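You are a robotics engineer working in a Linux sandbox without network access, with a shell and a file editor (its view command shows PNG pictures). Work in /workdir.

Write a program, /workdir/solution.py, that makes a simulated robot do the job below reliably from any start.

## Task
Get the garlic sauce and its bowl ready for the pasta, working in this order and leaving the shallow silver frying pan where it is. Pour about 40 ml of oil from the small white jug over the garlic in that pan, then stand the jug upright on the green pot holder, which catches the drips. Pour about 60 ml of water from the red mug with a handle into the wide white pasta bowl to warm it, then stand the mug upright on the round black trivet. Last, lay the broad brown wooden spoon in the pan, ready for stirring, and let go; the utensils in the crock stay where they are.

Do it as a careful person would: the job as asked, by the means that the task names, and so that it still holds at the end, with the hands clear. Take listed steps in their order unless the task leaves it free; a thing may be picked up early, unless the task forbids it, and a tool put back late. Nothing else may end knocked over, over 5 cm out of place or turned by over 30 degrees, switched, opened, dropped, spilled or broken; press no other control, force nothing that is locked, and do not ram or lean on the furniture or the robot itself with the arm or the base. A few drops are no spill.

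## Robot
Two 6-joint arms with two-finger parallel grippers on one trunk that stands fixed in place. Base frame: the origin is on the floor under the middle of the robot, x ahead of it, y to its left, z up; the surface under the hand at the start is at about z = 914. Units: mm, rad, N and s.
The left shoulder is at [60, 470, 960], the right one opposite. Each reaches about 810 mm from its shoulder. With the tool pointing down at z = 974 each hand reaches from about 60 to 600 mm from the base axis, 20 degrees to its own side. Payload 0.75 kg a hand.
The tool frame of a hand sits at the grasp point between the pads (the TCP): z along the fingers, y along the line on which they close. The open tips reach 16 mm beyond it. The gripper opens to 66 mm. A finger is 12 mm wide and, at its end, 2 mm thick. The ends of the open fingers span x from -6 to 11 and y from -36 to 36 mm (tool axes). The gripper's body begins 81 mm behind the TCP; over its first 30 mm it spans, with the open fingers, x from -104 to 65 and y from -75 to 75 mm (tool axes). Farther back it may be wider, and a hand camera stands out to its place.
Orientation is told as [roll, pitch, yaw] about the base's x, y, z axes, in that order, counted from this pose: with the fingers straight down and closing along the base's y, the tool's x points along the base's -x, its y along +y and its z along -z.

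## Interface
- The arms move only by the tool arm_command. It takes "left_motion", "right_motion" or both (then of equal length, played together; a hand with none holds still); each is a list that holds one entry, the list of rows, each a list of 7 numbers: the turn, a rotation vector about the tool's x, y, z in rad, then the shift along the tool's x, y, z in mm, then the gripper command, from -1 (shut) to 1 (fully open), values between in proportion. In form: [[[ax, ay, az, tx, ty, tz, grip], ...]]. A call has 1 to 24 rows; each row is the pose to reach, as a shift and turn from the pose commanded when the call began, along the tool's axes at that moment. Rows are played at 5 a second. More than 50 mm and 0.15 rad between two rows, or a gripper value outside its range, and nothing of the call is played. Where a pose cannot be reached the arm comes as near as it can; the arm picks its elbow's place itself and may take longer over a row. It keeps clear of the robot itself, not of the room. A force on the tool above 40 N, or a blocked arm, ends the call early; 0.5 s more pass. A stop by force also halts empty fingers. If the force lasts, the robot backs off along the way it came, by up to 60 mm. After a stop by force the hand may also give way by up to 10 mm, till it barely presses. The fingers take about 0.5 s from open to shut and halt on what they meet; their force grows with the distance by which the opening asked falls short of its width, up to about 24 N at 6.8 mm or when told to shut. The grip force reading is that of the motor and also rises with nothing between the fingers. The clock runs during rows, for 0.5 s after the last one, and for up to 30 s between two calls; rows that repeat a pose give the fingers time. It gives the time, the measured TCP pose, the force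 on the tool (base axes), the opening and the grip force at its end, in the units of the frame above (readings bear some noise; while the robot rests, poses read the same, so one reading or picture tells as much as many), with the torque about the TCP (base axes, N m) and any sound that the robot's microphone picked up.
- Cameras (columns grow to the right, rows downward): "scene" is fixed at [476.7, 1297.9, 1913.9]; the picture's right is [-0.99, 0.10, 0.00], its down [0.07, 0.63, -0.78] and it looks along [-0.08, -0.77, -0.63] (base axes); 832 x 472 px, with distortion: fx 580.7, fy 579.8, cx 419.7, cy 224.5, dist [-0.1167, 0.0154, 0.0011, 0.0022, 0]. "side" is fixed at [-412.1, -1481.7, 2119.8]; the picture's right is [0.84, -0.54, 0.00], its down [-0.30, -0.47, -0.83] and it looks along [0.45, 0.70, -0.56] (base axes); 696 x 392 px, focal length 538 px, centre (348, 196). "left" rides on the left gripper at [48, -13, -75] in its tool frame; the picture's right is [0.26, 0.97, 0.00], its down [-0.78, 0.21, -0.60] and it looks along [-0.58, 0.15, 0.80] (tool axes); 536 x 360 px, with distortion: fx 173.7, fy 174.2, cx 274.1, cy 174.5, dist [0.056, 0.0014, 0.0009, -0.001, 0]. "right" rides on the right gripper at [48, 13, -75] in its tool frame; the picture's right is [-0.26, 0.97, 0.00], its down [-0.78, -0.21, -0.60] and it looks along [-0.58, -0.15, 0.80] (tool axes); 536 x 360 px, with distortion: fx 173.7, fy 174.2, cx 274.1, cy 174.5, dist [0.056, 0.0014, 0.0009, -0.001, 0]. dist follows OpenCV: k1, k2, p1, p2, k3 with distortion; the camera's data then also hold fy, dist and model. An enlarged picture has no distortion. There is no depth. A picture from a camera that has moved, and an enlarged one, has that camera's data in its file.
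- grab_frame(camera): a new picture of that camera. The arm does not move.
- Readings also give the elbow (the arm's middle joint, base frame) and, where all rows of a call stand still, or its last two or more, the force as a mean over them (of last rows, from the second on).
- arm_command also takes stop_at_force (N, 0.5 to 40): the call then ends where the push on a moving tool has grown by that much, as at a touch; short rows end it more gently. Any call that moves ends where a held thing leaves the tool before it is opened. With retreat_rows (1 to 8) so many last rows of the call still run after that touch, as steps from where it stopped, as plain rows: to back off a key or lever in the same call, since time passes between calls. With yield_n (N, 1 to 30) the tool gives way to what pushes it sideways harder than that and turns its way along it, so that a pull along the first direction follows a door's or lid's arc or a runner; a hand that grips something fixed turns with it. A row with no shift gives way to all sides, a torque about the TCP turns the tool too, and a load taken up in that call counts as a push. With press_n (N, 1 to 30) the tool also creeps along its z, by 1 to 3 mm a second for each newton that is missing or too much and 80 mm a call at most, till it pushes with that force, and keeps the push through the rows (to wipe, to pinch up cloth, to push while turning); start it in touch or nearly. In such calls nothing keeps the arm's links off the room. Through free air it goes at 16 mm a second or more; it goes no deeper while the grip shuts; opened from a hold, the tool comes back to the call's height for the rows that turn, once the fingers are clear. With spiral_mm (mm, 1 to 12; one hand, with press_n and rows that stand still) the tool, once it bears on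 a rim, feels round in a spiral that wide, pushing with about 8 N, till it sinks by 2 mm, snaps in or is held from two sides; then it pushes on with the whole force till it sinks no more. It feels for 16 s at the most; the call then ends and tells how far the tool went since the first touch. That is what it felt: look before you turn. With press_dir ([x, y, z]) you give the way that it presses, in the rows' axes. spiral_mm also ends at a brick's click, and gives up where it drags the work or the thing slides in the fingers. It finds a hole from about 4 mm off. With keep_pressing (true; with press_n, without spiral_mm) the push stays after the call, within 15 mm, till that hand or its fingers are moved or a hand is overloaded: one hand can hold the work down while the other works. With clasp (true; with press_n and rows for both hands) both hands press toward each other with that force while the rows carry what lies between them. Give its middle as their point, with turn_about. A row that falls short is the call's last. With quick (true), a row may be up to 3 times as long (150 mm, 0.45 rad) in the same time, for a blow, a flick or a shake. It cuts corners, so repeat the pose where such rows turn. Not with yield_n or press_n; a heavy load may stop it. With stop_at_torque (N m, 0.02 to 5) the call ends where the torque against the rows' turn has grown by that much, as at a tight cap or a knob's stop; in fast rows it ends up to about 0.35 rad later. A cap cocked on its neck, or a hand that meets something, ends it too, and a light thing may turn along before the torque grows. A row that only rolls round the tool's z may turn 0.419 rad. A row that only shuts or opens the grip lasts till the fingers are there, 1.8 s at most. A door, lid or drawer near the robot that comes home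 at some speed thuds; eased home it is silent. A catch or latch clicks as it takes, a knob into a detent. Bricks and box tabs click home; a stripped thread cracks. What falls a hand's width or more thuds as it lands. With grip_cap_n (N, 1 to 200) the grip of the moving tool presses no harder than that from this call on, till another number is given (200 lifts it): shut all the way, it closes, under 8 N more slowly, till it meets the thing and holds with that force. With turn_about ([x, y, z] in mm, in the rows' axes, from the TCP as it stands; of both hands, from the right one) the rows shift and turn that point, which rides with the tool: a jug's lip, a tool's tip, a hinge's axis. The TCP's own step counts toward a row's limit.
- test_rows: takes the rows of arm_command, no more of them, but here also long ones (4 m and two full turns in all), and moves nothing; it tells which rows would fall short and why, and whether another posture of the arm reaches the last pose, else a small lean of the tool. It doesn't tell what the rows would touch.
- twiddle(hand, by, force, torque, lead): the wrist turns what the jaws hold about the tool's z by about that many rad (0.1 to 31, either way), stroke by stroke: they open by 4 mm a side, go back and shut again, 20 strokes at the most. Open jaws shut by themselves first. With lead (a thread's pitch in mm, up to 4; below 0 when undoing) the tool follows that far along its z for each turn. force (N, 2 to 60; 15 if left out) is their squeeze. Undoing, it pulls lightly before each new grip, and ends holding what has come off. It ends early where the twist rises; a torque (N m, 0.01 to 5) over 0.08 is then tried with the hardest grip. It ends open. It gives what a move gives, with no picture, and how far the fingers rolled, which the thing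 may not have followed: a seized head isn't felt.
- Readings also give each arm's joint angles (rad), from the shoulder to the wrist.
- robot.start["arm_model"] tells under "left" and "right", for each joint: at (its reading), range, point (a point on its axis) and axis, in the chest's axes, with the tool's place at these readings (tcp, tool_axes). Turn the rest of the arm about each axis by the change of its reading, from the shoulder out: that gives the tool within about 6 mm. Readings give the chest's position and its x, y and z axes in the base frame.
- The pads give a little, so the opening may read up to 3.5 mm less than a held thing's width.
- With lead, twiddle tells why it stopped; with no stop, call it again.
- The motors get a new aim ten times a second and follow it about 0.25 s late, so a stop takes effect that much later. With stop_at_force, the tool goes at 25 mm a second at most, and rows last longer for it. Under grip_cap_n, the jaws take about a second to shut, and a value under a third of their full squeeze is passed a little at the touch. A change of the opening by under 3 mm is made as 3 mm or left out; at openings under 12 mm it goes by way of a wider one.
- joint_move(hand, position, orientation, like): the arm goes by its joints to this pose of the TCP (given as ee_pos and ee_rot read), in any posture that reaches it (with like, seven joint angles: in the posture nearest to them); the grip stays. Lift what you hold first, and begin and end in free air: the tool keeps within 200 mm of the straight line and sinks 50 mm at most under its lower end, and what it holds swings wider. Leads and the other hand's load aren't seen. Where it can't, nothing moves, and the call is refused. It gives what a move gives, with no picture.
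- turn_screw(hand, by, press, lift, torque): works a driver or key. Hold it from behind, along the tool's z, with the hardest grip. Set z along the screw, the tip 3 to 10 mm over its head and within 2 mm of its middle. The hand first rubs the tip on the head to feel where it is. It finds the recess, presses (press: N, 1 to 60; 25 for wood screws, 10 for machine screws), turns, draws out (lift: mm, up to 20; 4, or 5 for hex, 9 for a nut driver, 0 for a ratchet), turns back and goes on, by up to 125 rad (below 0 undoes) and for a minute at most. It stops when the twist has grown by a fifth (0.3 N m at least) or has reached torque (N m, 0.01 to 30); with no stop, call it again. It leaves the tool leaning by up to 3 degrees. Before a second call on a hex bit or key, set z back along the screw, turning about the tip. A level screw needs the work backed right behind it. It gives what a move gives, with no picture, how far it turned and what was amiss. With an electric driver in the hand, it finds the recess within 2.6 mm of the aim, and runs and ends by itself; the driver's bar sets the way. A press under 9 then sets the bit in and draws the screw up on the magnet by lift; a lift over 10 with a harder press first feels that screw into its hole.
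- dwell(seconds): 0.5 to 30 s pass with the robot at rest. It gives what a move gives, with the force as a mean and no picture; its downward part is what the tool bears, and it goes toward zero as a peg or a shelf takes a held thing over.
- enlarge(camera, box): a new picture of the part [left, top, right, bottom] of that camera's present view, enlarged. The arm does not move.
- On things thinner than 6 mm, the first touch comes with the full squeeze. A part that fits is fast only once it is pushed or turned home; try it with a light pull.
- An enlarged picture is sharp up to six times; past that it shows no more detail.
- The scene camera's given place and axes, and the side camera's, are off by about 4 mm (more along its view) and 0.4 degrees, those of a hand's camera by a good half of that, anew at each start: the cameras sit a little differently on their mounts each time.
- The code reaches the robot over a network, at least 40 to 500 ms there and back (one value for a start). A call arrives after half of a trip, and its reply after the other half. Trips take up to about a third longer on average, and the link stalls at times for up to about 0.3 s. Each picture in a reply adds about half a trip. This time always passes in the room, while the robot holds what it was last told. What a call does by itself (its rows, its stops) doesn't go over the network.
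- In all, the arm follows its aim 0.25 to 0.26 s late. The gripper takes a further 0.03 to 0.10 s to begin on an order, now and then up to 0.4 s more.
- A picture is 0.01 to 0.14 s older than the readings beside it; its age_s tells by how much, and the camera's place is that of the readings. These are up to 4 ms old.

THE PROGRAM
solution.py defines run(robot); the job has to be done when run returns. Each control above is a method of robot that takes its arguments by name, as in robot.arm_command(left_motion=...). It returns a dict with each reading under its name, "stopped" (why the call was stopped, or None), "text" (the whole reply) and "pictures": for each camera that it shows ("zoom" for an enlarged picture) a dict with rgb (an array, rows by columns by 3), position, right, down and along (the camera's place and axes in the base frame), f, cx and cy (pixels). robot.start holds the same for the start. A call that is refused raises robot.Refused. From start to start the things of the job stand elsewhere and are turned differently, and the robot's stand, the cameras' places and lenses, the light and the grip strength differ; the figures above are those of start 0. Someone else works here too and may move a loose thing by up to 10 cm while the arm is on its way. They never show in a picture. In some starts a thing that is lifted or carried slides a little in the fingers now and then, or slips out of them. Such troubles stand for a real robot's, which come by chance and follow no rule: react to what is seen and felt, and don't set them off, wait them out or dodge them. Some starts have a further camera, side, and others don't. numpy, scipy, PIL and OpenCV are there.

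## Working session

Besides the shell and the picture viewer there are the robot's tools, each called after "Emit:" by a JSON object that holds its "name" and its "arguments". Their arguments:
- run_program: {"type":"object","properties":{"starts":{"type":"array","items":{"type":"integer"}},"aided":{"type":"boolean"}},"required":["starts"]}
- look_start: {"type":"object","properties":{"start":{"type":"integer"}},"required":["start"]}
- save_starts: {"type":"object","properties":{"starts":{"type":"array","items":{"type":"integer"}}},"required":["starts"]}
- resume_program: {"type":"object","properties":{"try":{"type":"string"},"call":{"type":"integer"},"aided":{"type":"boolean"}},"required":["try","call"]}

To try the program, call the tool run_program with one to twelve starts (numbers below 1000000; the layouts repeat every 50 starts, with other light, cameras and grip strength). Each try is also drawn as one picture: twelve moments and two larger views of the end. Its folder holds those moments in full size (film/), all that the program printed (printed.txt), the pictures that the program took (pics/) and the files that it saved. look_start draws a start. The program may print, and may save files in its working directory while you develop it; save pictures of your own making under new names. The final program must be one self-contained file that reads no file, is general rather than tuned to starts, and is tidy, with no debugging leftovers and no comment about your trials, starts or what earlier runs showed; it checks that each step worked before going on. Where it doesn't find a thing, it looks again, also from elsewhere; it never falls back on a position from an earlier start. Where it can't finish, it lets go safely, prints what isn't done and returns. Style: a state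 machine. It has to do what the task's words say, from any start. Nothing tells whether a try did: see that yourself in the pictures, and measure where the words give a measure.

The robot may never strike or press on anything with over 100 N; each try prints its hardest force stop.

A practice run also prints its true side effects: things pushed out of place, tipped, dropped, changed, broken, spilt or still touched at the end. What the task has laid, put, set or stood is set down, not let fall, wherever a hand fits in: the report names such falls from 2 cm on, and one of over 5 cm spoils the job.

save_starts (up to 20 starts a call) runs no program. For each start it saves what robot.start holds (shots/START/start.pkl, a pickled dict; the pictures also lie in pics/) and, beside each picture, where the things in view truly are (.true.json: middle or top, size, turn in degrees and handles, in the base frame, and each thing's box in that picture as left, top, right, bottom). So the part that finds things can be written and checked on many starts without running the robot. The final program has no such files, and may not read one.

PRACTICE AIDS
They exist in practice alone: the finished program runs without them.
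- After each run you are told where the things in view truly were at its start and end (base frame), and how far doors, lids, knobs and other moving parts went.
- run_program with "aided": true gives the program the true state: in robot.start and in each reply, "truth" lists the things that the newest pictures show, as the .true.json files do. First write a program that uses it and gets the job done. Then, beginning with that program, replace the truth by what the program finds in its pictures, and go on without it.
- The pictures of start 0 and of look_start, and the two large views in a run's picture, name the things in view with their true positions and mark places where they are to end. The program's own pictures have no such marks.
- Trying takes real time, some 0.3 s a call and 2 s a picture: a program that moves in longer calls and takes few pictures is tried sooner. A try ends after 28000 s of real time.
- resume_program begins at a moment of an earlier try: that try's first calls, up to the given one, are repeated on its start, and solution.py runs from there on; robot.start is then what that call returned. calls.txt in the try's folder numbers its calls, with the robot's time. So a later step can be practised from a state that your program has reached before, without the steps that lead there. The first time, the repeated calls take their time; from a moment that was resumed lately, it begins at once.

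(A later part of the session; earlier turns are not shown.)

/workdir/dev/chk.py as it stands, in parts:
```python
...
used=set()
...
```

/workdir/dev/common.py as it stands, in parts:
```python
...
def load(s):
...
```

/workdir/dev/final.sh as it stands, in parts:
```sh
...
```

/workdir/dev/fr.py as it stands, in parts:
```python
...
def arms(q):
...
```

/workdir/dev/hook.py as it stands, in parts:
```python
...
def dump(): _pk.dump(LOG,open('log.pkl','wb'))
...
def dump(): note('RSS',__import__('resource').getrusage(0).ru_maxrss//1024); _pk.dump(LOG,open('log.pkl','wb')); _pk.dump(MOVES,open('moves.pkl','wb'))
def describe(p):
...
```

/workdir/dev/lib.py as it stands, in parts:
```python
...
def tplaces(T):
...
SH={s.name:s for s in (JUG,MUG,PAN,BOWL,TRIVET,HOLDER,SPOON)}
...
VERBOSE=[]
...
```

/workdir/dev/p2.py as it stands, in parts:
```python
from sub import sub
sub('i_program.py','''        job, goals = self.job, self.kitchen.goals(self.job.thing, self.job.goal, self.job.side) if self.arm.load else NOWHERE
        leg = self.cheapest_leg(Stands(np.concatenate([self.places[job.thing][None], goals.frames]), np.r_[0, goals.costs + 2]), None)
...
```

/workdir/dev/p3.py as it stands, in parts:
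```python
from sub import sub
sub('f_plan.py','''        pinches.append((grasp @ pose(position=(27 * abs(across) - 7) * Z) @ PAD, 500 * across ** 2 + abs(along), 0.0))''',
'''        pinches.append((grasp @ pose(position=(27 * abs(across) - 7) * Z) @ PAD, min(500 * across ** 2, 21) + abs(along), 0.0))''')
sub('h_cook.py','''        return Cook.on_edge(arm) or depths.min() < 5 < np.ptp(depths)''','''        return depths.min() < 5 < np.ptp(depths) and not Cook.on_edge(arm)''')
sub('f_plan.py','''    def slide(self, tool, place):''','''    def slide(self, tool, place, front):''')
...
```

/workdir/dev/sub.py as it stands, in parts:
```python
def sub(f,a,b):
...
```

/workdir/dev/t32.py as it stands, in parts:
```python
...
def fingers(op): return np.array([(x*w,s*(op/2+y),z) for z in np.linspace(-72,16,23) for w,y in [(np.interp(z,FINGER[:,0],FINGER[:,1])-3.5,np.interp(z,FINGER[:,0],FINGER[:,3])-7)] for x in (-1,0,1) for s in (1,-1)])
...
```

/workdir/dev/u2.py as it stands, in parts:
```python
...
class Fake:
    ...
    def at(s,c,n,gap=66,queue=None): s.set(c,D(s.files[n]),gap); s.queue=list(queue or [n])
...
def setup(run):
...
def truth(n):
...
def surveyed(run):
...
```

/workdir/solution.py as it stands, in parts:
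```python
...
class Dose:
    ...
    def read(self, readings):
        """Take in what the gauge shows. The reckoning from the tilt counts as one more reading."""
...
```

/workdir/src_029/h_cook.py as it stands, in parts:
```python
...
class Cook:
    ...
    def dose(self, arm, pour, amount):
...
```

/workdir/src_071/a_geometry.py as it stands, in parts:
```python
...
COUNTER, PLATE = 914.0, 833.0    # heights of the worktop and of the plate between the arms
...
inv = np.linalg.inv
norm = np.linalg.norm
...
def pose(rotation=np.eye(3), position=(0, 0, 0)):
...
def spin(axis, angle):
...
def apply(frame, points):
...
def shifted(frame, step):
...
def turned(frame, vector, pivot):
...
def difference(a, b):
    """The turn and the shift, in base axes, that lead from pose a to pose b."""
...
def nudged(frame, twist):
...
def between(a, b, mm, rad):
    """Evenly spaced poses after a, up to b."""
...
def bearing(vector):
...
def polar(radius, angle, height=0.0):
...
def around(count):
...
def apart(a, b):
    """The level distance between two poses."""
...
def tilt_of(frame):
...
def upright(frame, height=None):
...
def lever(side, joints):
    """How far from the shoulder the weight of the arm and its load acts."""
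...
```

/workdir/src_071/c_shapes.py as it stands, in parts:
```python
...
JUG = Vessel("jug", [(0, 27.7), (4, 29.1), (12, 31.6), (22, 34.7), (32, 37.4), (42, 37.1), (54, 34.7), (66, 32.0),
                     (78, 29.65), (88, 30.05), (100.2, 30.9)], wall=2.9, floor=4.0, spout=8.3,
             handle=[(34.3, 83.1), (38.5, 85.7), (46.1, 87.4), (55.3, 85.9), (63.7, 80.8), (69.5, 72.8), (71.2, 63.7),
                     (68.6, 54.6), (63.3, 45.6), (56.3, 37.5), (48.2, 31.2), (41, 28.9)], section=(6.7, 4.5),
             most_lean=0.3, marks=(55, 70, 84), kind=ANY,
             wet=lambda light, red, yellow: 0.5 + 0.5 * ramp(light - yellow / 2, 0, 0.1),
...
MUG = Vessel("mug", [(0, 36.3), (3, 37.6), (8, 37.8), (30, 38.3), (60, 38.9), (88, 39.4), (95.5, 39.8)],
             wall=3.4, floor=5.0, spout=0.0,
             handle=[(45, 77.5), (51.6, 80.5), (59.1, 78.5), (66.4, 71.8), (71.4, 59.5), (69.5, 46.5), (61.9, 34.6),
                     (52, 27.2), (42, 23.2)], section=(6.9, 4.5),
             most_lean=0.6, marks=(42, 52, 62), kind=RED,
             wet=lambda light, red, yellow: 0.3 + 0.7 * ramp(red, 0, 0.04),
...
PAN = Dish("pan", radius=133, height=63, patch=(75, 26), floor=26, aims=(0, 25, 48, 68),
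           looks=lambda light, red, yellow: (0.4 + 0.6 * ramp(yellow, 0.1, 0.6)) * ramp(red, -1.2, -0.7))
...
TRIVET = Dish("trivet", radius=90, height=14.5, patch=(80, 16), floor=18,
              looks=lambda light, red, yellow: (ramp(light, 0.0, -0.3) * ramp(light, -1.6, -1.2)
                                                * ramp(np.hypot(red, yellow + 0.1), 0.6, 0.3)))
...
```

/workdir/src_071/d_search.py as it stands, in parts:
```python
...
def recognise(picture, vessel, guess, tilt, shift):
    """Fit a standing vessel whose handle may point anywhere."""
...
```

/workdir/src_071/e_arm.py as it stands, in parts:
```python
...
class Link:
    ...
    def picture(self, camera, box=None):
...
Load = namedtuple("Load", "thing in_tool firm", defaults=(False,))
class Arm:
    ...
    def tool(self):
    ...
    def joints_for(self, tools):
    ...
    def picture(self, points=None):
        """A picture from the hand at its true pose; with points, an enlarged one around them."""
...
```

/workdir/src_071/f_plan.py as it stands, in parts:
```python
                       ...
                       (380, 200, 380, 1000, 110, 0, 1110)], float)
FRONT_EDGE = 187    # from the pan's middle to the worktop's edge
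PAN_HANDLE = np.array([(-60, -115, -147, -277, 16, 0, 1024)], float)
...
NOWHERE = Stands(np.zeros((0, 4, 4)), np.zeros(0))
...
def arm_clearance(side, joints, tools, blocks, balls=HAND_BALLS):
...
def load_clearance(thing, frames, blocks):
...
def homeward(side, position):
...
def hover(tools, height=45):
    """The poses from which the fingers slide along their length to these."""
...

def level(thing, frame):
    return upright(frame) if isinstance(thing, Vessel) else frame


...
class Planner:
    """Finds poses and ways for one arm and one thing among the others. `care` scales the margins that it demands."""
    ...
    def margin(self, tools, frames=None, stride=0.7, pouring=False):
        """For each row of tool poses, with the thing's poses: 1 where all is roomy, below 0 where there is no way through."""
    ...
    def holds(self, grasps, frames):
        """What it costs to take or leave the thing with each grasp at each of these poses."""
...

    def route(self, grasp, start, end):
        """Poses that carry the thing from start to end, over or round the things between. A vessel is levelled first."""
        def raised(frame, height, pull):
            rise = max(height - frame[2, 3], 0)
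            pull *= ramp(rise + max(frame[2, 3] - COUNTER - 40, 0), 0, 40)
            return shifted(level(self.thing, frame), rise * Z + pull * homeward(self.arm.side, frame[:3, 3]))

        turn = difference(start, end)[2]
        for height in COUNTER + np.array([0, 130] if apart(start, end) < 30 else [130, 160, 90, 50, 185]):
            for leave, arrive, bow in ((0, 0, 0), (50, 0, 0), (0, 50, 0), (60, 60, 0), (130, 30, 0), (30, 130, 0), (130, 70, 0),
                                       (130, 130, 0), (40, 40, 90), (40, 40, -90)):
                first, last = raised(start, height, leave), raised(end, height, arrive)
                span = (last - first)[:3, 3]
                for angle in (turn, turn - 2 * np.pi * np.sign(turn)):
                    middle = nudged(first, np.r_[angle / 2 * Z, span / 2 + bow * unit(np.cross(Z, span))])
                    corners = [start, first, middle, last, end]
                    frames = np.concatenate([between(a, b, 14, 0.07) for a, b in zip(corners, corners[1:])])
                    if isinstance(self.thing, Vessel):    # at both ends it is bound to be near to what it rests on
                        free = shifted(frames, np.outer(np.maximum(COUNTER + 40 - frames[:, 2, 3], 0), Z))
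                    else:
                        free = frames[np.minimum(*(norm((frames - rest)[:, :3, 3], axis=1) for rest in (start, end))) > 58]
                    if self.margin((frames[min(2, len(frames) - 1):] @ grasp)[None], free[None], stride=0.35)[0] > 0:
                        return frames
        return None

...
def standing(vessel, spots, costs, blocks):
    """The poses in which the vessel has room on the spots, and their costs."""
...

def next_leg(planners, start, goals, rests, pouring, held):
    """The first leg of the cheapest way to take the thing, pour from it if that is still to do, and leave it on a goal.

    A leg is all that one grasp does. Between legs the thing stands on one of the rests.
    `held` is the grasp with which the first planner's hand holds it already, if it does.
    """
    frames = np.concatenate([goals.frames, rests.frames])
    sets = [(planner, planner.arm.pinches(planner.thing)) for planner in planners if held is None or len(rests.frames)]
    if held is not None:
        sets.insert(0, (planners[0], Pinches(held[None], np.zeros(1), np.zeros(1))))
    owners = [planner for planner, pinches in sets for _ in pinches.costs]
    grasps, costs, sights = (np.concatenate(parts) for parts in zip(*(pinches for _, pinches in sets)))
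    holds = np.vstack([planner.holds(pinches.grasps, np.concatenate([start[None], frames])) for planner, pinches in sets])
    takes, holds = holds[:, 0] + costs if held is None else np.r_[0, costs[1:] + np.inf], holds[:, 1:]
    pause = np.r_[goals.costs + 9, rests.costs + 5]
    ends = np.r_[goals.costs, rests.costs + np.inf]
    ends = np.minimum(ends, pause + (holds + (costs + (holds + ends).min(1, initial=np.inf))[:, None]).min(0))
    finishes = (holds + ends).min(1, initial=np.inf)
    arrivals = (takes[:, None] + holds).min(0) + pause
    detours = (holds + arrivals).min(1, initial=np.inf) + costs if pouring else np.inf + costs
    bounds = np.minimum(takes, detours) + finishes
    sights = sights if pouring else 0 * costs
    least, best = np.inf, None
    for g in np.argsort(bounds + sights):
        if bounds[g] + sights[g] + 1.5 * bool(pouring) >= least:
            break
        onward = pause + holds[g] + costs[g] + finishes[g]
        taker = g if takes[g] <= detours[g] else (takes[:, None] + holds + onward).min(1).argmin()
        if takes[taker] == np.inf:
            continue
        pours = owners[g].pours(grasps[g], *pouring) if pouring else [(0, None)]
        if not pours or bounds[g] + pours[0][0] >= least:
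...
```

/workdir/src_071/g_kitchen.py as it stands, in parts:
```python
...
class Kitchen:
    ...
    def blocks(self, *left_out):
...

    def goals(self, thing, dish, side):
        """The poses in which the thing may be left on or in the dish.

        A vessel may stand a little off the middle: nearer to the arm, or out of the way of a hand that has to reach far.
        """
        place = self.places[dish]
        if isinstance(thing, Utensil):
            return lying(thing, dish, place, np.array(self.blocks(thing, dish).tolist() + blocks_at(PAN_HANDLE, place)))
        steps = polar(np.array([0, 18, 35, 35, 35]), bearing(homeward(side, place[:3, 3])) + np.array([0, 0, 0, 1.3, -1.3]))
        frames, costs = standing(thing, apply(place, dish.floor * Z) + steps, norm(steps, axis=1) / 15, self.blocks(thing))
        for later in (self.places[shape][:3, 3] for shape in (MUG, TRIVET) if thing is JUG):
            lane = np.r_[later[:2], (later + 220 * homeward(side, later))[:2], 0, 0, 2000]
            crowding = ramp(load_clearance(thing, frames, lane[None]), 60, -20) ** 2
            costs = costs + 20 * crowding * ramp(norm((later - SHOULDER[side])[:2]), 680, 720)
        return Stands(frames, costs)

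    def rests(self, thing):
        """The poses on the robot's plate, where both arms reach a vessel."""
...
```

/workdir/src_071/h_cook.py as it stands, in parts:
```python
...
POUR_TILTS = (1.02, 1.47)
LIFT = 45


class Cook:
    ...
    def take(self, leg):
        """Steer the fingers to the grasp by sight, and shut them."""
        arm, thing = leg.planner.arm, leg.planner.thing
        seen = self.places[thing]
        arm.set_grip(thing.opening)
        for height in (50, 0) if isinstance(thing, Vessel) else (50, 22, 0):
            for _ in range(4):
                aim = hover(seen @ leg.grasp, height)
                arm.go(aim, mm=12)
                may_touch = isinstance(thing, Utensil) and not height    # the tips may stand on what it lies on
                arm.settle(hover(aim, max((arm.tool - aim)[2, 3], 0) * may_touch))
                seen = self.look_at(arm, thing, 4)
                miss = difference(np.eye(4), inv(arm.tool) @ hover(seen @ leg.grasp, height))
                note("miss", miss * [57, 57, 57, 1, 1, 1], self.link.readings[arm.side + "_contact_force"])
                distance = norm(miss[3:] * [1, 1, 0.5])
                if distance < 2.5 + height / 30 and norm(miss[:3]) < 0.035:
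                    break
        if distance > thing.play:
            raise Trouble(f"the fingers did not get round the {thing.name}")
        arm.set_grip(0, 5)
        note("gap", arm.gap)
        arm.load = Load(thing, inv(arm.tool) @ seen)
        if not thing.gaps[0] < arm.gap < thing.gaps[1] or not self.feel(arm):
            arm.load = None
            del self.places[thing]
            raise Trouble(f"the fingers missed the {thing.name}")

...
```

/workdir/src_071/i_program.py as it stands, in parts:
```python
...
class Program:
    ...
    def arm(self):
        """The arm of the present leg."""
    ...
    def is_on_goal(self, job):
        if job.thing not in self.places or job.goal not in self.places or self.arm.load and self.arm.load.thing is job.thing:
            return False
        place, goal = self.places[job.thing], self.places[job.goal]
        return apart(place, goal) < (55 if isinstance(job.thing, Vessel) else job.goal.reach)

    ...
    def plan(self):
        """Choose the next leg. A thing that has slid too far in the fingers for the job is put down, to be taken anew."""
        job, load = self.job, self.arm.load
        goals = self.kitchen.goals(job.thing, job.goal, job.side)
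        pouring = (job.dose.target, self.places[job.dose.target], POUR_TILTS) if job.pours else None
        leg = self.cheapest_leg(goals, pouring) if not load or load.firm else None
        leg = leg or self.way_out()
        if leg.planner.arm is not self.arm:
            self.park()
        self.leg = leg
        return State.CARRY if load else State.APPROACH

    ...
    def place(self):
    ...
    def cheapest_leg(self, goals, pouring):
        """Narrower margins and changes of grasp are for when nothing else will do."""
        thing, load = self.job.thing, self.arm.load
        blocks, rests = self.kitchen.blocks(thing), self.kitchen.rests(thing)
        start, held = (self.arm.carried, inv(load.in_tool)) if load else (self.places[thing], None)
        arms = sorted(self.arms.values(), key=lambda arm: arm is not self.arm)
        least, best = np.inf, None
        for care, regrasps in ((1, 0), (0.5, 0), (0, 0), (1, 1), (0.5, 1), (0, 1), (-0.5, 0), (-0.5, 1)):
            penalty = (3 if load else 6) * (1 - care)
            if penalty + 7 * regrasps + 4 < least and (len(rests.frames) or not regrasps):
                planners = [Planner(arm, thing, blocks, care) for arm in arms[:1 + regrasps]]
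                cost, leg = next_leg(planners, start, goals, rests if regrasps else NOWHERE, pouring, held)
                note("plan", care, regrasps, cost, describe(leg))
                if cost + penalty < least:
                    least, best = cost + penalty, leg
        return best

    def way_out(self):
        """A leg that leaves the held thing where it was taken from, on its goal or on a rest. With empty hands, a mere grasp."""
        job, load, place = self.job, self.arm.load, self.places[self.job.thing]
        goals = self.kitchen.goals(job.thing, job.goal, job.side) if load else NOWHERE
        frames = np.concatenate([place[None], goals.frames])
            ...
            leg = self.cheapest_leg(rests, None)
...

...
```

```bash
cd /workdir/dev; cat > v3.py <<'E'
from u2 import *
R,G=surveyed('071_start530'); arm=G.arms['left']; T=tplaces(truth(30))
for s,p in G.places.items(): print(s.name,p[:3,3],np.degrees(bearing(p[:3,0])),'true',T[s][:3,3])
print('trivet reach',TRIVET.reach,'mug foot',MUG.profile(0))
VERBOSE.append(1)
def feel(n):
    z=[k for k in range(n+1,n+5) if k in R.files and R.files[k].endswith('zoom.png')][:2]
    R.at('left',n,4,[n]+z); G.cook.feel(arm); g=inv(arm.load.in_tool)
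    print(n,'firm',arm.load.firm,'tilt %.1f'%np.degrees(tilt_of(arm.carried)),'lean %.1f'%np.degrees(np.pi-tilt_of(g)),'tcp',g[:3,3].round(1),g[:3,0])
def find(v,n,z):
    R.at('left',n,66); pic=arm.picture()
    fs=[recognise(pic,v,pose(spin(Z,y),[*(arm.tool[:2,3]+polar(30,a)[:2]),z]),0.03,25) for y in around(4) for a in around(4)]
    f=max(fs,key=lambda f:f.support); G.places[v]=upright(f.pose,z); print('found',v.name,f.support,f.pose[:3,3],np.degrees(bearing(f.pose[:3,0]))); return f
find(JUG,256,926); G.job=G.jobs[1]; G.job.dose.poured=60
G.places[JUG]=shifted(G.places[JUG],[0,0,0])
f=find(MUG,561,PLATE); arm.load=Load(MUG,inv(arm.tool)@f.pose,True); feel(561); feel(565)
pickle.dump(({s.name:p for s,p in G.places.items()},{c:a.errors for c,a in G.arms.items()},arm.load.in_tool,arm.mount),open('s530.pkl','wb'))
t=time.time(); print('held',G.plan(),describe(G.leg),time.time()-t)
goals=G.kitchen.goals(MUG,TRIVET,'left'); print(len(goals.frames))
for care in (1,0.5,0,-0.5,-1):
    pl=Planner(arm,MUG,G.kitchen.blocks(MUG),care); h=pl.holds([inv(arm.load.in_tool)],goals.frames)[0]; print(care,'held ok',np.isfinite(h).sum())
    P=arm.pinches(MUG); H=np.isfinite(pl.holds(P.grasps,goals.frames)).any(1); leans=np.round(np.arccos(-P.grasps[:,2,2]),2)
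    print({float(l):int(H[leans==l].sum()) for l in np.unique(leans) if H[leans==l].any()})
g=inv(arm.load.in_tool); tools=goals.frames@g; q,s=arm.joints_for(np.stack([hover(tools),tools],1)); k=np.argsort(-np.minimum(s,q[...,2]-0.68).min(1))[:8]
for i in k: print(goals.frames[i,:3,3],q[i,:,2],s[i],arm_clearance('left',q[i],np.stack([hover(tools[i]),tools[i]]),G.kitchen.blocks(MUG)),[lever('left',x) for x in q[i]])
E
timeout 500 python3 v3.py 2>&1 | grep -v "^in hand" | cut -c1-220
```

```text
/workdir/dev/v3.py:22: RuntimeWarning: invalid value encountered in arccos
  P=arm.pinches(MUG); H=np.isfinite(pl.holds(P.grasps,goals.frames)).any(1); leans=np.round(np.arccos(-P.grasps[:,2,2]),2)
left [-0.18  0.19 -0.28 -0.21  0.7   2.75  0.12  0.07 -0.07]
right [ 0.53  0.58 -0.57 -2.32  1.82 -1.9   0.1   0.13 -0.05]
pan [ 575.4  -204.16  914.  ] 0.0 true [ 577. -203.  914.]
bowl [537.33 498.01 914.  ] 0.0 true [538. 500. 914.]
trivet [708.86 226.93 914.  ] 0.0 true [710. 230. 914.]
pot holder [498.09 231.14 914.  ] 0.0 true [499. 230. 914.]
mug [650.71  75.99 914.  ] -79.6994919448525 true [652.7   79.71 914.  ]
jug [476.01  75.11 914.  ] 178.0796909769665 true [476.99  77.41 914.  ]
trivet reach 90 mug foot 36.3
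found jug 0.35197068726480485 [507.28 266.54 922.91] -163.76420086400677
found mug 0.4990950226244344 [ 92.68  -0.98 835.76] 149.98410998842962
561 firm True tilt 2.4 lean 41.1 tcp [-29.2 -16.9  86.8] [-0.39  0.65  0.66]
565 firm True tilt 14.1 lean 29.9 tcp [-32.  -15.8  88.6] [-0.36  0.79  0.49]
plan 1 0 inf None
plan 0.5 0 inf None
plan 0 0 inf None
plan 1 1 12.053737652255506  left az -154 lean 0.52 sight 9.0 place [ 95.   0. 833.]
plan -0.5 0 inf None
held State.CARRY  left az -154 lean 0.52 sight 9.0 place [ 95.   0. 833.] 2.0325260162353516
120
1 held ok 0
{0.75: 38, 0.9: 38}
0.5 held ok 0
{0.75: 38, 0.9: 38}
0 held ok 0
{0.6: 40, 0.75: 38, 0.9: 38}
-0.5 held ok 1
{0.6: 59, 0.75: 38, 0.9: 38}
-1 held ok 2
{0.6: 78, 0.75: 38, 0.9: 38}
[676.08 239.21 932.  ] [0.66 0.62] [0.36 0.32] [59.59 14.59] [np.float64(451.8876209277922), np.float64(475.1113873868962)]
[676.08 239.21 932.  ] [0.62 0.55] [0.05 0.05] [59.71 15.43] [np.float64(456.44208102126646), np.float64(481.1688358335415)]
[676.08 239.21 932.  ] [0.53 0.54] [0.23 0.25] [60.25 15.51] [np.float64(459.25812234281574), np.float64(477.9347789542737)]
[708.86 226.93 932.  ] [0.2 0.2] [-0.31 -0.34] [74.69 45.34] [np.float64(482.83287153717663), np.float64(499.52583459337137)]
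[708.86 226.93 932.  ] [0.2 0.2] [-0.26 -0.26] [63.95 27.58] [np.float64(478.4487077339751), np.float64(495.33894259947357)]
[708.86 226.93 932.  ] [0.2 0.2] [-0.46 -0.48] [103.32  71.46] [np.float64(483.7157515113774), np.float64(499.1648049163395)]
[708.86 226.93 932.  ] [0.2 0.2] [-0.2  -0.23] [59.59 17.93] [np.float64(479.9441246652305), np.float64(497.4875066121327)]
[708.86 226.93 932.  ] [0.2 0.2] [-0.22 -0.26] [60.38 23.28] [np.float64(481.4768512745121), np.float64(498.9374538417089)]
```

```bash
cd /workdir/dev; ls ../src; python3 - <<'E'
from sub import sub
import glob,os
g=os.path.basename(glob.glob('/workdir/src/g_*.py')[0])
sub(g,'''        A vessel may stand a little off the middle: nearer to the arm, or out of the way of a hand that has to reach far.
''','''        A vessel may stand a little off the middle: nearer to the arm, or out of the way of a hand that has to reach far.
        The spots nearest to the edge are a reserve for a vessel that has turned in the fingers.
''')
sub(g,'''        steps = polar(np.array([0, 18, 35, 35, 35]), bearing(homeward(side, place[:3, 3])) + np.array([0, 0, 0, 1.3, -1.3]))
        frames, costs = standing(thing, apply(place, dish.floor * Z) + steps, norm(steps, axis=1) / 15, self.blocks(thing))
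''','''        offsets, ways = np.array([(0, 0), (18, 0), (35, 0), (35, 1.3), (35, -1.3), (47, 0), (47, 0.5), (47, -0.5)]).T
        spots = apply(place, dish.floor * Z) + polar(offsets, bearing(homeward(side, place[:3, 3])) + ways)
        frames, costs = standing(thing, spots, offsets / 15 + 5 * (offsets > 40), self.blocks(thing))
''')
sub('f_plan.py','def next_leg(planners, start, goals, rests, pouring, held):','def next_leg(planners, start, goals, rests, pouring, held, reluctance):')
sub('f_plan.py','''Between legs the thing stands on one of the rests.
''','''Between legs the thing stands on one of the rests, which costs `reluctance` extra.
''')
sub('f_plan.py','pause = np.r_[goals.costs + 9, rests.costs + 5]','pause = np.r_[goals.costs + 9, rests.costs + 5] + reluctance')
sub('i_program.py','''        """Narrower margins and changes of grasp are for when nothing else will do."""
''','''        """Narrower margins and changes of grasp are for when nothing else will do. Each setback makes a hold worth more."""
''')
sub('i_program.py','''        least, best = np.inf, None
        for care''','''        least, best, reluctance = np.inf, None, 2.5 * self.setbacks[thing] if load else 0
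        for care''')
sub('i_program.py','rests if regrasps else NOWHERE, pouring, held)','rests if regrasps else NOWHERE, pouring, held, reluctance)')
sub('i_program.py','(55 if isinstance','(58 if isinstance')
sub('h_cook.py','''        """Steer the fingers to the grasp by sight, and shut them."""
        arm, thing = leg.planner.arm, leg.planner.thing
        seen = self.places[thing]
''','''        """Steer the fingers to the grasp by sight, and shut them. If the thing is taken again, other grasps come first."""
        arm, thing = leg.planner.arm, leg.planner.thing
        seen, pinches = self.places[thing], arm.pinches(thing)
        pinches.costs[(pinches.grasps == leg.grasp).all((1, 2))] += 1.5
''')
E
cat > v4.py <<'E'
from u2 import *
R,G=setup('071_start530'); arm=G.arms['left']
pl_,er,it,mount=pickle.load(open('s530.pkl','rb')); G.places.update({SH[k]:v for k,v in pl_.items()}); G.kitchen.stove=G.places[PAN]
G.job=G.jobs[1]; G.job.dose.poured=60; G.park=lambda:None
VERBOSE.append(1)
for jug in (G.places[JUG],shifted(G.places[JUG],[-8,-25,0])):
  G.places[JUG]=jug
  arm.load=None; G.leg=None; t=time.time(); print('empty',G.plan(),describe(G.leg),time.time()-t)
  for sb in (0,2):
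   for turn in (0,0.05,-0.05):
    G.setbacks[MUG]=sb; R.at('left',565,4); g=inv(it); g=turned(g,turn*g[:3,1],g[:3,3]); arm.load=Load(MUG,inv(g),True)
    VERBOSE.clear(); t=time.time(); print('held',sb,G.plan(),describe(G.leg),'care',G.leg.planner.care,time.time()-t)
goals=G.kitchen.goals(MUG,TRIVET,'left')
g=inv(it); tools=goals.frames@g; q,s=arm.joints_for(np.stack([hover(tools),tools],1)); k=np.argsort(-np.minimum(s,q[...,2]-0.68).min(1))[:8]
for i in k: print(goals.frames[i,:3,3],q[i,:,2],s[i],arm_clearance('left',q[i],np.stack([hover(tools[i]),tools[i]]),G.kitchen.blocks(MUG)),[lever('left',x).round() for x in q[i]])
E
timeout 500 python3 v4.py 2>&1 | grep -v "^in hand" | cut -c1-220
```

```text
a_geometry.py
b_pictures.py
c_shapes.py
d_search.py
e_arm.py
f_plan.py
g_kitchen.py
h_cook.py
i_program.py
left [-0.18  0.19 -0.28 -0.21  0.7   2.75  0.12  0.07 -0.07]
right [ 0.53  0.58 -0.57 -2.32  1.82 -1.9   0.1   0.13 -0.05]
plan 1 0 8.327011463710841  left az -146 lean 0.75 sight 9.0 place [676. 239. 932.]
plan 0.5 0 7.752011463710841  left az -146 lean 0.75 sight 9.0 place [676. 239. 932.]
empty State.APPROACH  left az -146 lean 0.75 sight 9.0 place [676. 239. 932.] 6.369805812835693
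held 0 State.CARRY  left az -154 lean 0.52 sight 9.0 place [ 95.   0. 833.] care 1 2.4478960037231445
held 0 State.CARRY  left az -154 lean 0.57 sight 9.0 place [ 95.   0. 833.] care 1 1.649280071258545
held 0 State.CARRY  left az -154 lean 0.47 sight 9.0 place [ 95.   0. 833.] care 1 1.4269099235534668
held 2 State.CARRY  left az -154 lean 0.52 sight 9.0 place [ 95.   0. 833.] care 1 7.190094709396362
held 2 State.CARRY  left az -154 lean 0.57 sight 9.0 place [665. 243. 932.] care 0 3.196059465408325
held 2 State.CARRY  left az -154 lean 0.47 sight 9.0 place [ 95.   0. 833.] care 1 5.959764719009399
empty State.APPROACH  left az -146 lean 0.75 sight 9.0 place [676. 239. 932.] 6.955684185028076
held 0 State.CARRY  left az -154 lean 0.52 sight 9.0 place [ 95.   0. 833.] care 1 2.103478193283081
held 0 State.CARRY  left az -154 lean 0.57 sight 9.0 place [ 95.   0. 833.] care 1 1.8426761627197266
held 0 State.CARRY  left az -154 lean 0.47 sight 9.0 place [ 95.   0. 833.] care 1 1.451676607131958
held 2 State.CARRY  left az -154 lean 0.52 sight 9.0 place [ 95.   0. 833.] care 1 7.276494264602661
held 2 State.CARRY  left az -154 lean 0.57 sight 9.0 place [665. 243. 932.] care 0 3.5399911403656006
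held 2 State.CARRY  left az -154 lean 0.47 sight 9.0 place [ 95.   0. 833.] care 1 6.4705810546875
[664.84 243.42 932.  ] [0.79 0.77] [0.39 0.38] [59.59 14.59] [np.float64(439.0), np.float64(462.0)]
[664.84 243.42 932.  ] [0.76 0.72] [0.05 0.05] [65.17 23.69] [np.float64(443.0), np.float64(468.0)]
[664.84 243.42 932.  ] [0.7  0.71] [0.4  0.42] [59.59 14.59] [np.float64(445.0), np.float64(464.0)]
[678.14 262.5  932.  ] [0.73 0.7 ] [0.34 0.33] [59.97 17.35] [np.float64(445.0), np.float64(469.0)]
[662.33 220.3  932.  ] [0.72 0.7 ] [0.42 0.4 ] [59.59 14.59] [np.float64(446.0), np.float64(468.0)]
[662.33 220.3  932.  ] [0.7  0.65] [0.09 0.09] [60.12 15.65] [np.float64(449.0), np.float64(473.0)]
[678.14 262.5  932.  ] [0.64 0.65] [0.35 0.35] [59.59 14.59] [np.float64(451.0), np.float64(470.0)]
[678.14 262.5  932.  ] [0.68 0.62] [0. 0.] [73.64 38.37] [np.float64(451.0), np.float64(476.0)]
```

```bash
cd /workdir/dev; cat > v5.py <<'E'
from u2 import *
R,G=setup('071_start530'); arm=G.arms['left']
pl_,er,it,mount=pickle.load(open('s530.pkl','rb')); G.places.update({SH[k]:v for k,v in pl_.items()}); G.kitchen.stove=G.places[PAN]
G.job=G.jobs[1]; G.job.dose.poured=60; G.park=lambda:None
R.at('left',565,4); arm.load=Load(MUG,it,True); g=inv(it); G.setbacks[MUG]=2
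VERBOSE.append(1); G.plan()
goals=G.kitchen.goals(MUG,TRIVET,'left'); B=G.kitchen.blocks(MUG)
pl=Planner(arm,MUG,B,0); h=pl.holds([g],goals.frames)[0]+goals.costs; ks=np.argsort(h)[:5]; print(h[ks])
m0=pl.margin
def m(tools,frames=None,stride=.7,pouring=False):
    q,s=arm.joints_for(tools[0]); free=arm_clearance('left',q,tools[0],B); lc=load_clearance(MUG,frames[0],B); st=abs(np.diff(q,axis=0)).max(1)
    rows.append((min((s.min())/.3,(q[:,2].min()-.68)/.3,(free.min()-8)/15,(lc.min()-4)/15,1 if st.max()<stride else -1),'n',len(q),'slack %.2f@%d bend %.2f@%d free %.0f@%d load %.0f@%d step %.2f@%d'%(s.min(),s.argmin(),q[:,2].min(),q[:,2].argmin(),free.min(),free.argmin(),lc.min(),lc.argmin(),st.max(),st.argmax()),q[0],q[-1])); return np.array([-1])
pl.margin=m
for k in ks[:2]:
    rows=[]; pl.route(g,arm.carried,goals.frames[k]); 
    for i in sorted(range(len(rows)),key=lambda i:-rows[i][0])[:5]: print(i,*rows[i])
E
timeout 500 python3 v5.py 2>&1 | grep -v "^in hand" | cut -c1-250
```

```text
left [-0.18  0.19 -0.28 -0.21  0.7   2.75  0.12  0.07 -0.07]
right [ 0.53  0.58 -0.57 -2.32  1.82 -1.9   0.1   0.13 -0.05]
plan 1 0 inf None
plan 0.5 0 inf None
plan 0 0 inf None
plan 1 1 17.053737652255506  left az -154 lean 0.52 sight 9.0 place [ 95.   0. 833.]
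plan 0.5 1 16.678737652255506  left az -154 lean 0.52 sight 9.0 place [ 95.   0. 833.]
plan 0 1 14.595780563496954  left az -154 lean 0.52 sight 9.0 place [ 95.   0. 833.]
plan -0.5 0 inf None
plan -0.5 1 13.762595776241994  left az -154 lean 0.52 sight 9.0 place [ 95.   0. 833.]
[9.19 9.44 9.55 9.55 9.55]
4 -1 n 62 slack -0.12@28 bend 0.60@52 free 15@61 load 14@45 step 6.27@27 [1.37 0.04 1.87 0.26 0.56 2.71] [ 0.36  0.68  0.77 -0.16  1.19 -2.67]
6 -1 n 61 slack -0.12@31 bend 0.72@50 free 15@60 load 14@42 step 6.27@30 [ 1.36 -0.01  1.93  0.27  0.56  2.69] [ 0.36  0.68  0.77 -0.16  1.19 -2.67]
10 -1 n 62 slack -0.12@25 bend 0.77@61 free 15@61 load -11@53 step 6.27@24 [1.36 0.02 1.9  0.27 0.56 2.7 ] [ 0.36  0.68  0.77 -0.16  1.19 -2.67]
12 -1 n 62 slack -0.12@36 bend 0.77@61 free 15@61 load 14@43 step 6.26@35 [ 1.36 -0.03  1.99  0.29  0.51  2.67] [ 0.36  0.68  0.77 -0.16  1.19 -2.67]
14 -1 n 63 slack -0.12@34 bend 0.77@62 free 15@62 load -11@54 step 6.26@33 [ 1.36 -0.03  1.99  0.29  0.51  2.67] [ 0.36  0.68  0.77 -0.16  1.19 -2.67]
4 -1 n 62 slack -0.14@42 bend 0.54@52 free 15@61 load 14@45 step 6.27@41 [1.37 0.04 1.87 0.26 0.56 2.71] [ 0.31  0.71  0.72  0.    1.19 -3.01]
6 -1 n 61 slack -0.12@43 bend 0.67@50 free 15@60 load 14@42 step 6.26@42 [ 1.36 -0.01  1.93  0.27  0.56  2.69] [ 0.31  0.71  0.72  0.    1.19 -3.01]
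10 -1 n 62 slack -0.13@40 bend 0.72@61 free 15@61 load -9@53 step 6.27@39 [1.36 0.02 1.9  0.27 0.56 2.7 ] [ 0.31  0.71  0.72  0.    1.19 -3.01]
12 -1 n 62 slack -0.13@45 bend 0.72@61 free 15@61 load 14@43 step 6.26@44 [ 1.36 -0.03  1.99  0.29  0.51  2.67] [ 0.31  0.71  0.72  0.    1.19 -3.01]
14 -1 n 63 slack -0.11@44 bend 0.72@62 free 15@62 load -9@54 step 6.26@43 [ 1.36 -0.03  1.99  0.29  0.51  2.67] [ 0.31  0.71  0.72  0.    1.19 -3.01]
```

```bash
cd /workdir/dev; cat >> v5.py <<'E'
print('long way'); rows=[]; pl.route(g,arm.carried,goals.frames[ks[0]])
for i in (9,11,13,15,17,19,53,55,73,75): print(i,*rows[i][:-2])
print('turn first'); start,end=arm.carried,goals.frames[ks[0]]; turn=difference(start,end)[2]; ang=turn-2*np.pi*np.sign(turn); print(turn,ang)
for dz in (0,40,90,150):
  for pull in (0,50,100,150):
    a=shifted(level(MUG,start),dz*Z+pull*homeward('left',start[:3,3])); cs=[start,a,nudged(a,np.r_[ang/2*Z,0,0,0]),nudged(a,np.r_[ang*Z,0,0,0])]
    fr=np.concatenate([between(x,y,14,0.07) for x,y in zip(cs,cs[1:])]); rows=[]; m((fr[2:]@g)[None],fr[None]); print(dz,pull,'%.2f'%rows[0][0],*rows[0][1:-2])
E
timeout 500 python3 v5.py 2>&1 | grep -v "^in hand" | sed -n '/long way/,$p' | cut -c1-250; grep -n "LIMITS\|def inverse_kinematics" -A3 ../src/a_geometry.py | head -40
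```

```text
long way
9 -1.7237211414647233 n 89 slack -0.52@45 bend 0.20@38 free 15@88 load 14@61 step 0.24@37
11 -1.7305197597259614 n 90 slack -0.52@44 bend 0.20@31 free 15@89 load -11@81 step 0.16@29
13 -1.7746835429105978 n 90 slack -0.53@46 bend 0.20@42 free 15@89 load 14@63 step 0.14@40
15 -1.144078669780601 n 93 slack -0.34@46 bend 0.62@46 free 15@92 load -11@84 step 0.12@13
17 -1.0209930896717268 n 86 slack -0.31@41 bend 0.43@76 free 15@85 load 14@59 step 0.14@75
19 -3.389002635335449 n 86 slack -1.02@43 bend 0.20@24 free 15@85 load 21@70 step 0.22@23
53 -2.0133333333333363 n 86 slack -0.26@45 bend 0.62@45 free 15@85 load -26@64 step 0.13@11
55 -2.0133333333333363 n 89 slack -0.15@44 bend 0.77@88 free 15@88 load -26@67 step 0.12@11
73 -3.023114962169993 n 81 slack -0.10@43 bend 0.77@80 free 6@63 load -41@64 step 0.13@9
75 -2.725156365878686 n 84 slack -0.03@42 bend 0.77@83 free 6@68 load -37@73 step 0.13@9
turn first
1.6818426755561589 -4.601342631623427
0 0 -1.60 n 68 slack -0.27@38 bend 0.20@28 free 51@1 load 21@43 step 0.21@49
0 50 0.17 n 68 slack 0.05@41 bend 0.75@38 free 54@1 load 25@43 step 0.11@1
0 100 0.78 n 72 slack 0.23@46 bend 1.17@42 free 58@5 load 29@47 step 0.12@5
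0 150 1.00 n 75 slack 0.35@0 bend 1.46@45 free 61@0 load 33@0 step 0.12@8
40 0 -1.60 n 68 slack -0.36@38 bend 0.20@25 free 72@66 load 43@43 step 0.20@52
40 50 -0.43 n 69 slack -0.11@41 bend 0.55@39 free 68@64 load 42@0 step 0.11@2
40 100 0.37 n 72 slack 0.11@46 bend 1.06@42 free 70@0 load 38@0 step 0.11@5
40 150 0.75 n 76 slack 0.23@50 bend 1.37@46 free 67@0 load 36@0 step 0.11@9
90 0 -1.63 n 71 slack -0.49@41 bend 0.20@25 free 72@69 load 46@0 step 0.25@23
90 50 -1.60 n 72 slack -0.39@49 bend 0.20@35 free 68@67 load 45@0 step 0.18@34
90 100 -0.21 n 74 slack -0.06@47 bend 0.87@44 free 72@67 load 42@0 step 0.10@7
90 150 0.22 n 77 slack 0.07@51 bend 1.23@47 free 75@0 load 40@0 step 0.10@10
150 0 -2.27 n 75 slack -0.68@45 bend 0.20@24 free 72@73 load 47@0 step 0.27@67
150 50 -1.60 n 76 slack -0.47@53 bend 0.20@32 free 68@71 load 46@0 step 0.23@61
150 100 -1.23 n 77 slack -0.37@49 bend 0.42@47 free 72@70 load 45@0 step 0.09@10
150 150 -0.50 n 80 slack -0.15@54 bend 0.98@50 free 80@13 load 42@0 step 0.09@13
136:def inverse_kinematics(side, tools, offsets):
137-    """The joint readings for each tool pose, elbow up and wrist bent forward, and how many rad they have to spare."""
138-    reach = tools[..., :3, 3] - HAND_LENGTH * tools[..., :3, 2] - SHOULDER[side]
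139-    distance = norm(reach, axis=-1)
```

```bash
cd /workdir/dev; python3 - <<'E'
from sub import sub
sub('f_plan.py','''    def route(self, grasp, start, end):
        """Poses that carry the thing from start to end, over or round the things between. A vessel is levelled first."""
''','''    def route(self, grasp, start, end):
        """Poses that carry the thing from start to end. Over the plate there is room to turn it the long way round first."""
        frames = self.crossing(grasp, start, end)
        if frames is not None or start[2, 3] > PLATE + 2 * LIFT or start[0, 3] > 200 or apart(start, end) < 200:
            return frames
        near = shifted(upright(start, PLATE + LIFT), 120 * homeward(self.arm.side, start[:3, 3]))
        turn = difference(near, end)[2]
        turning = through([start] + [nudged(near, np.r_[angle * Z, 0, 0, 0])
                                     for angle in np.linspace(0, turn - 2 * np.pi * np.sign(turn), 3)])
        if self.margin((turning[2:] @ grasp)[None], shifted(turning, LIFT * Z)[None], stride=0.35)[0] > 0:
            frames = self.crossing(grasp, turning[-1], end)
        return frames if frames is None else np.concatenate([turning, frames])

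    def crossing(self, grasp, start, end):
        """Poses that take the thing over or round the things between start and end. A vessel is levelled first."""
''')
sub('f_plan.py','''                    corners = [start, first, middle, last, end]
                    frames = np.concatenate([between(a, b, 14, 0.07) for a, b in zip(corners, corners[1:])])
''','''                    frames = through([start, first, middle, last, end])
''')
sub('f_plan.py','''def level(thing, frame):''','''def through(corners):
    return np.concatenate([between(a, b, 14, 0.07) for a, b in zip(corners, corners[1:])])


def level(thing, frame):''')
sub('h_cook.py','''LIFT = 45
''','')
sub('f_plan.py','''FRONT_EDGE = 187''','''LIFT = 45           # how far a thing is raised before it is carried
FRONT_EDGE = 187''')
E
timeout 500 python3 v4.py 2>&1 | grep -v "^in hand" | cut -c1-220 | head -19; grep -n "def bear" -A22 ../src/e_arm.py; grep -n "def between" -A10 ../src/a_geometry.py
```

```text
left [-0.18  0.19 -0.28 -0.21  0.7   2.75  0.12  0.07 -0.07]
right [ 0.53  0.58 -0.57 -2.32  1.82 -1.9   0.1   0.13 -0.05]
plan 1 0 8.327011463710841  left az -146 lean 0.75 sight 9.0 place [676. 239. 932.]
plan 0.5 0 7.752011463710841  left az -146 lean 0.75 sight 9.0 place [676. 239. 932.]
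empty State.APPROACH  left az -146 lean 0.75 sight 9.0 place [676. 239. 932.] 6.388911962509155
held 0 State.CARRY  left az -154 lean 0.52 sight 9.0 place [676. 239. 932.] care -0.5 2.092087507247925
held 0 State.CARRY  left az -154 lean 0.57 sight 9.0 place [676. 239. 932.] care 0 0.1074061393737793
held 0 State.CARRY  left az -154 lean 0.47 sight 9.0 place [ 95.   0. 833.] care 1 1.3747875690460205
held 2 State.CARRY  left az -154 lean 0.52 sight 9.0 place [676. 239. 932.] care -0.5 1.6633877754211426
held 2 State.CARRY  left az -154 lean 0.57 sight 9.0 place [676. 239. 932.] care 0 0.10925674438476562
held 2 State.CARRY  left az -154 lean 0.47 sight 9.0 place [665. 243. 932.] care -0.5 4.141530513763428
empty State.APPROACH  left az -146 lean 0.75 sight 9.0 place [676. 239. 932.] 6.893514156341553
held 0 State.CARRY  left az -154 lean 0.52 sight 9.0 place [676. 239. 932.] care -0.5 1.5612916946411133
held 0 State.CARRY  left az -154 lean 0.57 sight 9.0 place [676. 239. 932.] care 0 0.14459514617919922
held 0 State.CARRY  left az -154 lean 0.47 sight 9.0 place [ 95.   0. 833.] care 1 1.377035140991211
held 2 State.CARRY  left az -154 lean 0.52 sight 9.0 place [676. 239. 932.] care -0.5 1.5250787734985352
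held 2 State.CARRY  left az -154 lean 0.57 sight 9.0 place [676. 239. 932.] care 0 0.14591240882873535
held 2 State.CARRY  left az -154 lean 0.47 sight 9.0 place [665. 243. 932.] care -0.5 4.338508367538452
[664.84 243.42 932.  ] [0.79 0.77] [0.39 0.38] [59.59 14.59] [np.float64(439.0), np.float64(462.0)]
206:    def bear(self, tools, rad):
207-        """Lead the tool through true poses, but higher where the arm is stretched, by steps of so many rad.
208-
209-        Shoulder and elbow then never turn against each other there, which would read as a force and stop the arm.
210-        """
211-        tools, way = np.concatenate([self.tool[None], tools]), []
212-        path = self.joints_for(tools)[0]
213-        for stretched, rows in groupby(range(len(path)), lambda row: path[row, 2] < 1.0):
214-            rows = list(rows)
215-            part = tools[rows]
216-            if stretched and len(rows) > 1:
217-                corner = path[rows, 1:3].min(0) - 0.02
218-                up, down = (np.linspace(end, corner, int(max(end - corner) / rad) + 2) for end in path[[rows[0], rows[-1]], 1:3])
219-                rows, pairs = rows[:1] * len(up) + rows + rows[-1:] * len(down), np.vstack([up, [corner] * len(rows), down[::-1]])
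220-                postures = np.array([path[rows], np.column_stack([path[rows, 0], pairs, path[rows, 3:]])]) + self.errors[:6]
221-                higher = shifted(tools[rows], np.diff(forward_kinematics(self.side, postures)[1][..., 2, :], axis=0)[0])
222-                joints, slack = self.joints_for(higher)
223-                part = higher if slack.min() > 0.02 and abs(joints - path[rows]).max() < 1 else part
224-            way += list(part)
225-        self.follow(way[1:])
226-
227-    def go(self, tools, mm=25, rad=0.1):
228-        """Straight moves through true poses."""
80:def between(a, b, mm, rad):
81-    """Evenly spaced poses after a, up to b."""
82-    twist = difference(a, b)
83-    count = int(max(norm(twist[:3]) / rad, norm(twist[3:]) / mm)) + 1
84-    steps = np.outer(np.arange(1, count + 1) / count, twist)
85-    return pose(rot(steps[:, :3]) @ a[:3, :3], a[:3, 3] + steps[:, 3:])
86-
87-
88-def unit(vectors):
89-    return vectors / (norm(vectors, axis=-1, keepdims=True) + 1e-12)
90-
```

```bash
cd /workdir/dev; python3 - <<'E'
from sub import sub
g='g_kitchen.py'
sub(g,'def goals(self, thing, dish, side):','def goals(self, thing, dish, side, held):')
sub(g,'''        The spots nearest to the edge are a reserve for a vessel that has turned in the fingers.
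''','''        The spots nearest to the edge are a reserve for a held one, which may have turned in the fingers.
''')
sub(g,'''np.array([(0, 0), (18, 0), (35, 0), (35, 1.3), (35, -1.3), (47, 0), (47, 0.5), (47, -0.5)]).T''','''np.array([(0, 0), (18, 0), (35, 0), (35, 1.3), (35, -1.3)] + held * [(47, 0), (47, 0.5), (47, -0.5)]).T''')
sub(g,'offsets / 15 + 5 * (offsets > 40)','offsets / 15 + (offsets > 40)')
sub('i_program.py','''        goals = self.kitchen.goals(job.thing, job.goal, job.side)
''','''        goals = self.kitchen.goals(job.thing, job.goal, job.side, held=bool(load))
''')
sub('i_program.py','self.kitchen.goals(job.thing, job.goal, job.side) if load','self.kitchen.goals(job.thing, job.goal, job.side, held=True) if load')
E
sed -i "s/'left'); print(len/'left',True); print(len/; s/goals(MUG,TRIVET,'left')/goals(MUG,TRIVET,'left',True)/" v4.py
timeout 500 python3 v4.py 2>&1 | grep -v "^in hand" | cut -c1-220 | head -12; grep -n "goals(" ../src/*.py *.py | cut -c1-120 | head; ./mk.sh none.py
```

```text
left [-0.18  0.19 -0.28 -0.21  0.7   2.75  0.12  0.07 -0.07]
right [ 0.53  0.58 -0.57 -2.32  1.82 -1.9   0.1   0.13 -0.05]
plan 1 0 8.327011463710841  left az -146 lean 0.75 sight 9.0 place [676. 239. 932.]
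plan 0.5 0 7.752011463710841  left az -146 lean 0.75 sight 9.0 place [676. 239. 932.]
empty State.APPROACH  left az -146 lean 0.75 sight 9.0 place [676. 239. 932.] 3.487612724304199
held 0 State.CARRY  left az -154 lean 0.52 sight 9.0 place [665. 243. 932.] care 0.5 0.2805631160736084
held 0 State.CARRY  left az -154 lean 0.57 sight 9.0 place [676. 239. 932.] care 0 0.1067955493927002
held 0 State.CARRY  left az -154 lean 0.47 sight 9.0 place [665. 243. 932.] care -0.5 1.7103526592254639
held 2 State.CARRY  left az -154 lean 0.52 sight 9.0 place [665. 243. 932.] care 0.5 0.2862377166748047
held 2 State.CARRY  left az -154 lean 0.57 sight 9.0 place [676. 239. 932.] care 0 0.10693597793579102
held 2 State.CARRY  left az -154 lean 0.47 sight 9.0 place [665. 243. 932.] care -0.5 4.221078157424927
empty State.APPROACH  left az -146 lean 0.75 sight 9.0 place [676. 239. 932.] 4.276289701461792
../src/g_kitchen.py:24:    def goals(self, thing, dish, side, held):
../src/i_program.py:183:        goals = self.kitchen.goals(job.thing, job.goal, job.side, held=bool(load))
../src/i_program.py:298:        goals = self.kitchen.goals(job.thing, job.goal, job.side, held=True) if load else NOWHER
p1.py:75:        job, goals = self.job, self.kitchen.goals(self.job.thing, self.job.goal, self.job.side)
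p1.py:82:        job, goals = self.job, self.kitchen.goals(self.job.thing, self.job.goal, self.job.side) if self.arm.loa
p2.py:2:sub('i_program.py','''        job, goals = self.job, self.kitchen.goals(self.job.thing, self.job.goal, self.job.
p2.py:8:        goals = self.kitchen.goals(job.thing, job.goal, job.side) if load else NOWHERE
t33.py:5:B=K.blocks(SPOON); goals=K.goals(SPOON,PAN,'right'); print(len(goals.frames),np.degrees(bearing(goals.frames[:,
t35.py:5:B=K.blocks(SPOON); goals=K.goals(SPOON,PAN,'right'); G=goals.frames[goals.frames[:,2,2]>0]
t43.py:6:B=K.blocks(SPOON); goals=K.goals(SPOON,PAN,'right'); G=goals.frames[(goals.frames[:,2,2]>0)&(goals.costs<.1)]
```

```bash
cd /workdir; dev/final.sh; cp solution.py final_072.py; cp -r src src_072; md5sum solution.py; wc -l solution.py; awk 'length>130' solution.py | head; grep -n "note(" solution.py | head -3; python3 -c "import ast;ast.parse(open('solution.py').read())"
```

```text
unused {'run'}
unused methods {'plan', 'survey', 'give_up', '__init__', 'recover'}
unused attrs set()
unused in patch {'eye'}
unused in outline {'eye'}
unused in outline {'eye'}
unused in outline {'eye'}
2175 lines; long: []
bbff3be61d75a14c5b831e46b122d25e  solution.py
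2174 solution.py
```

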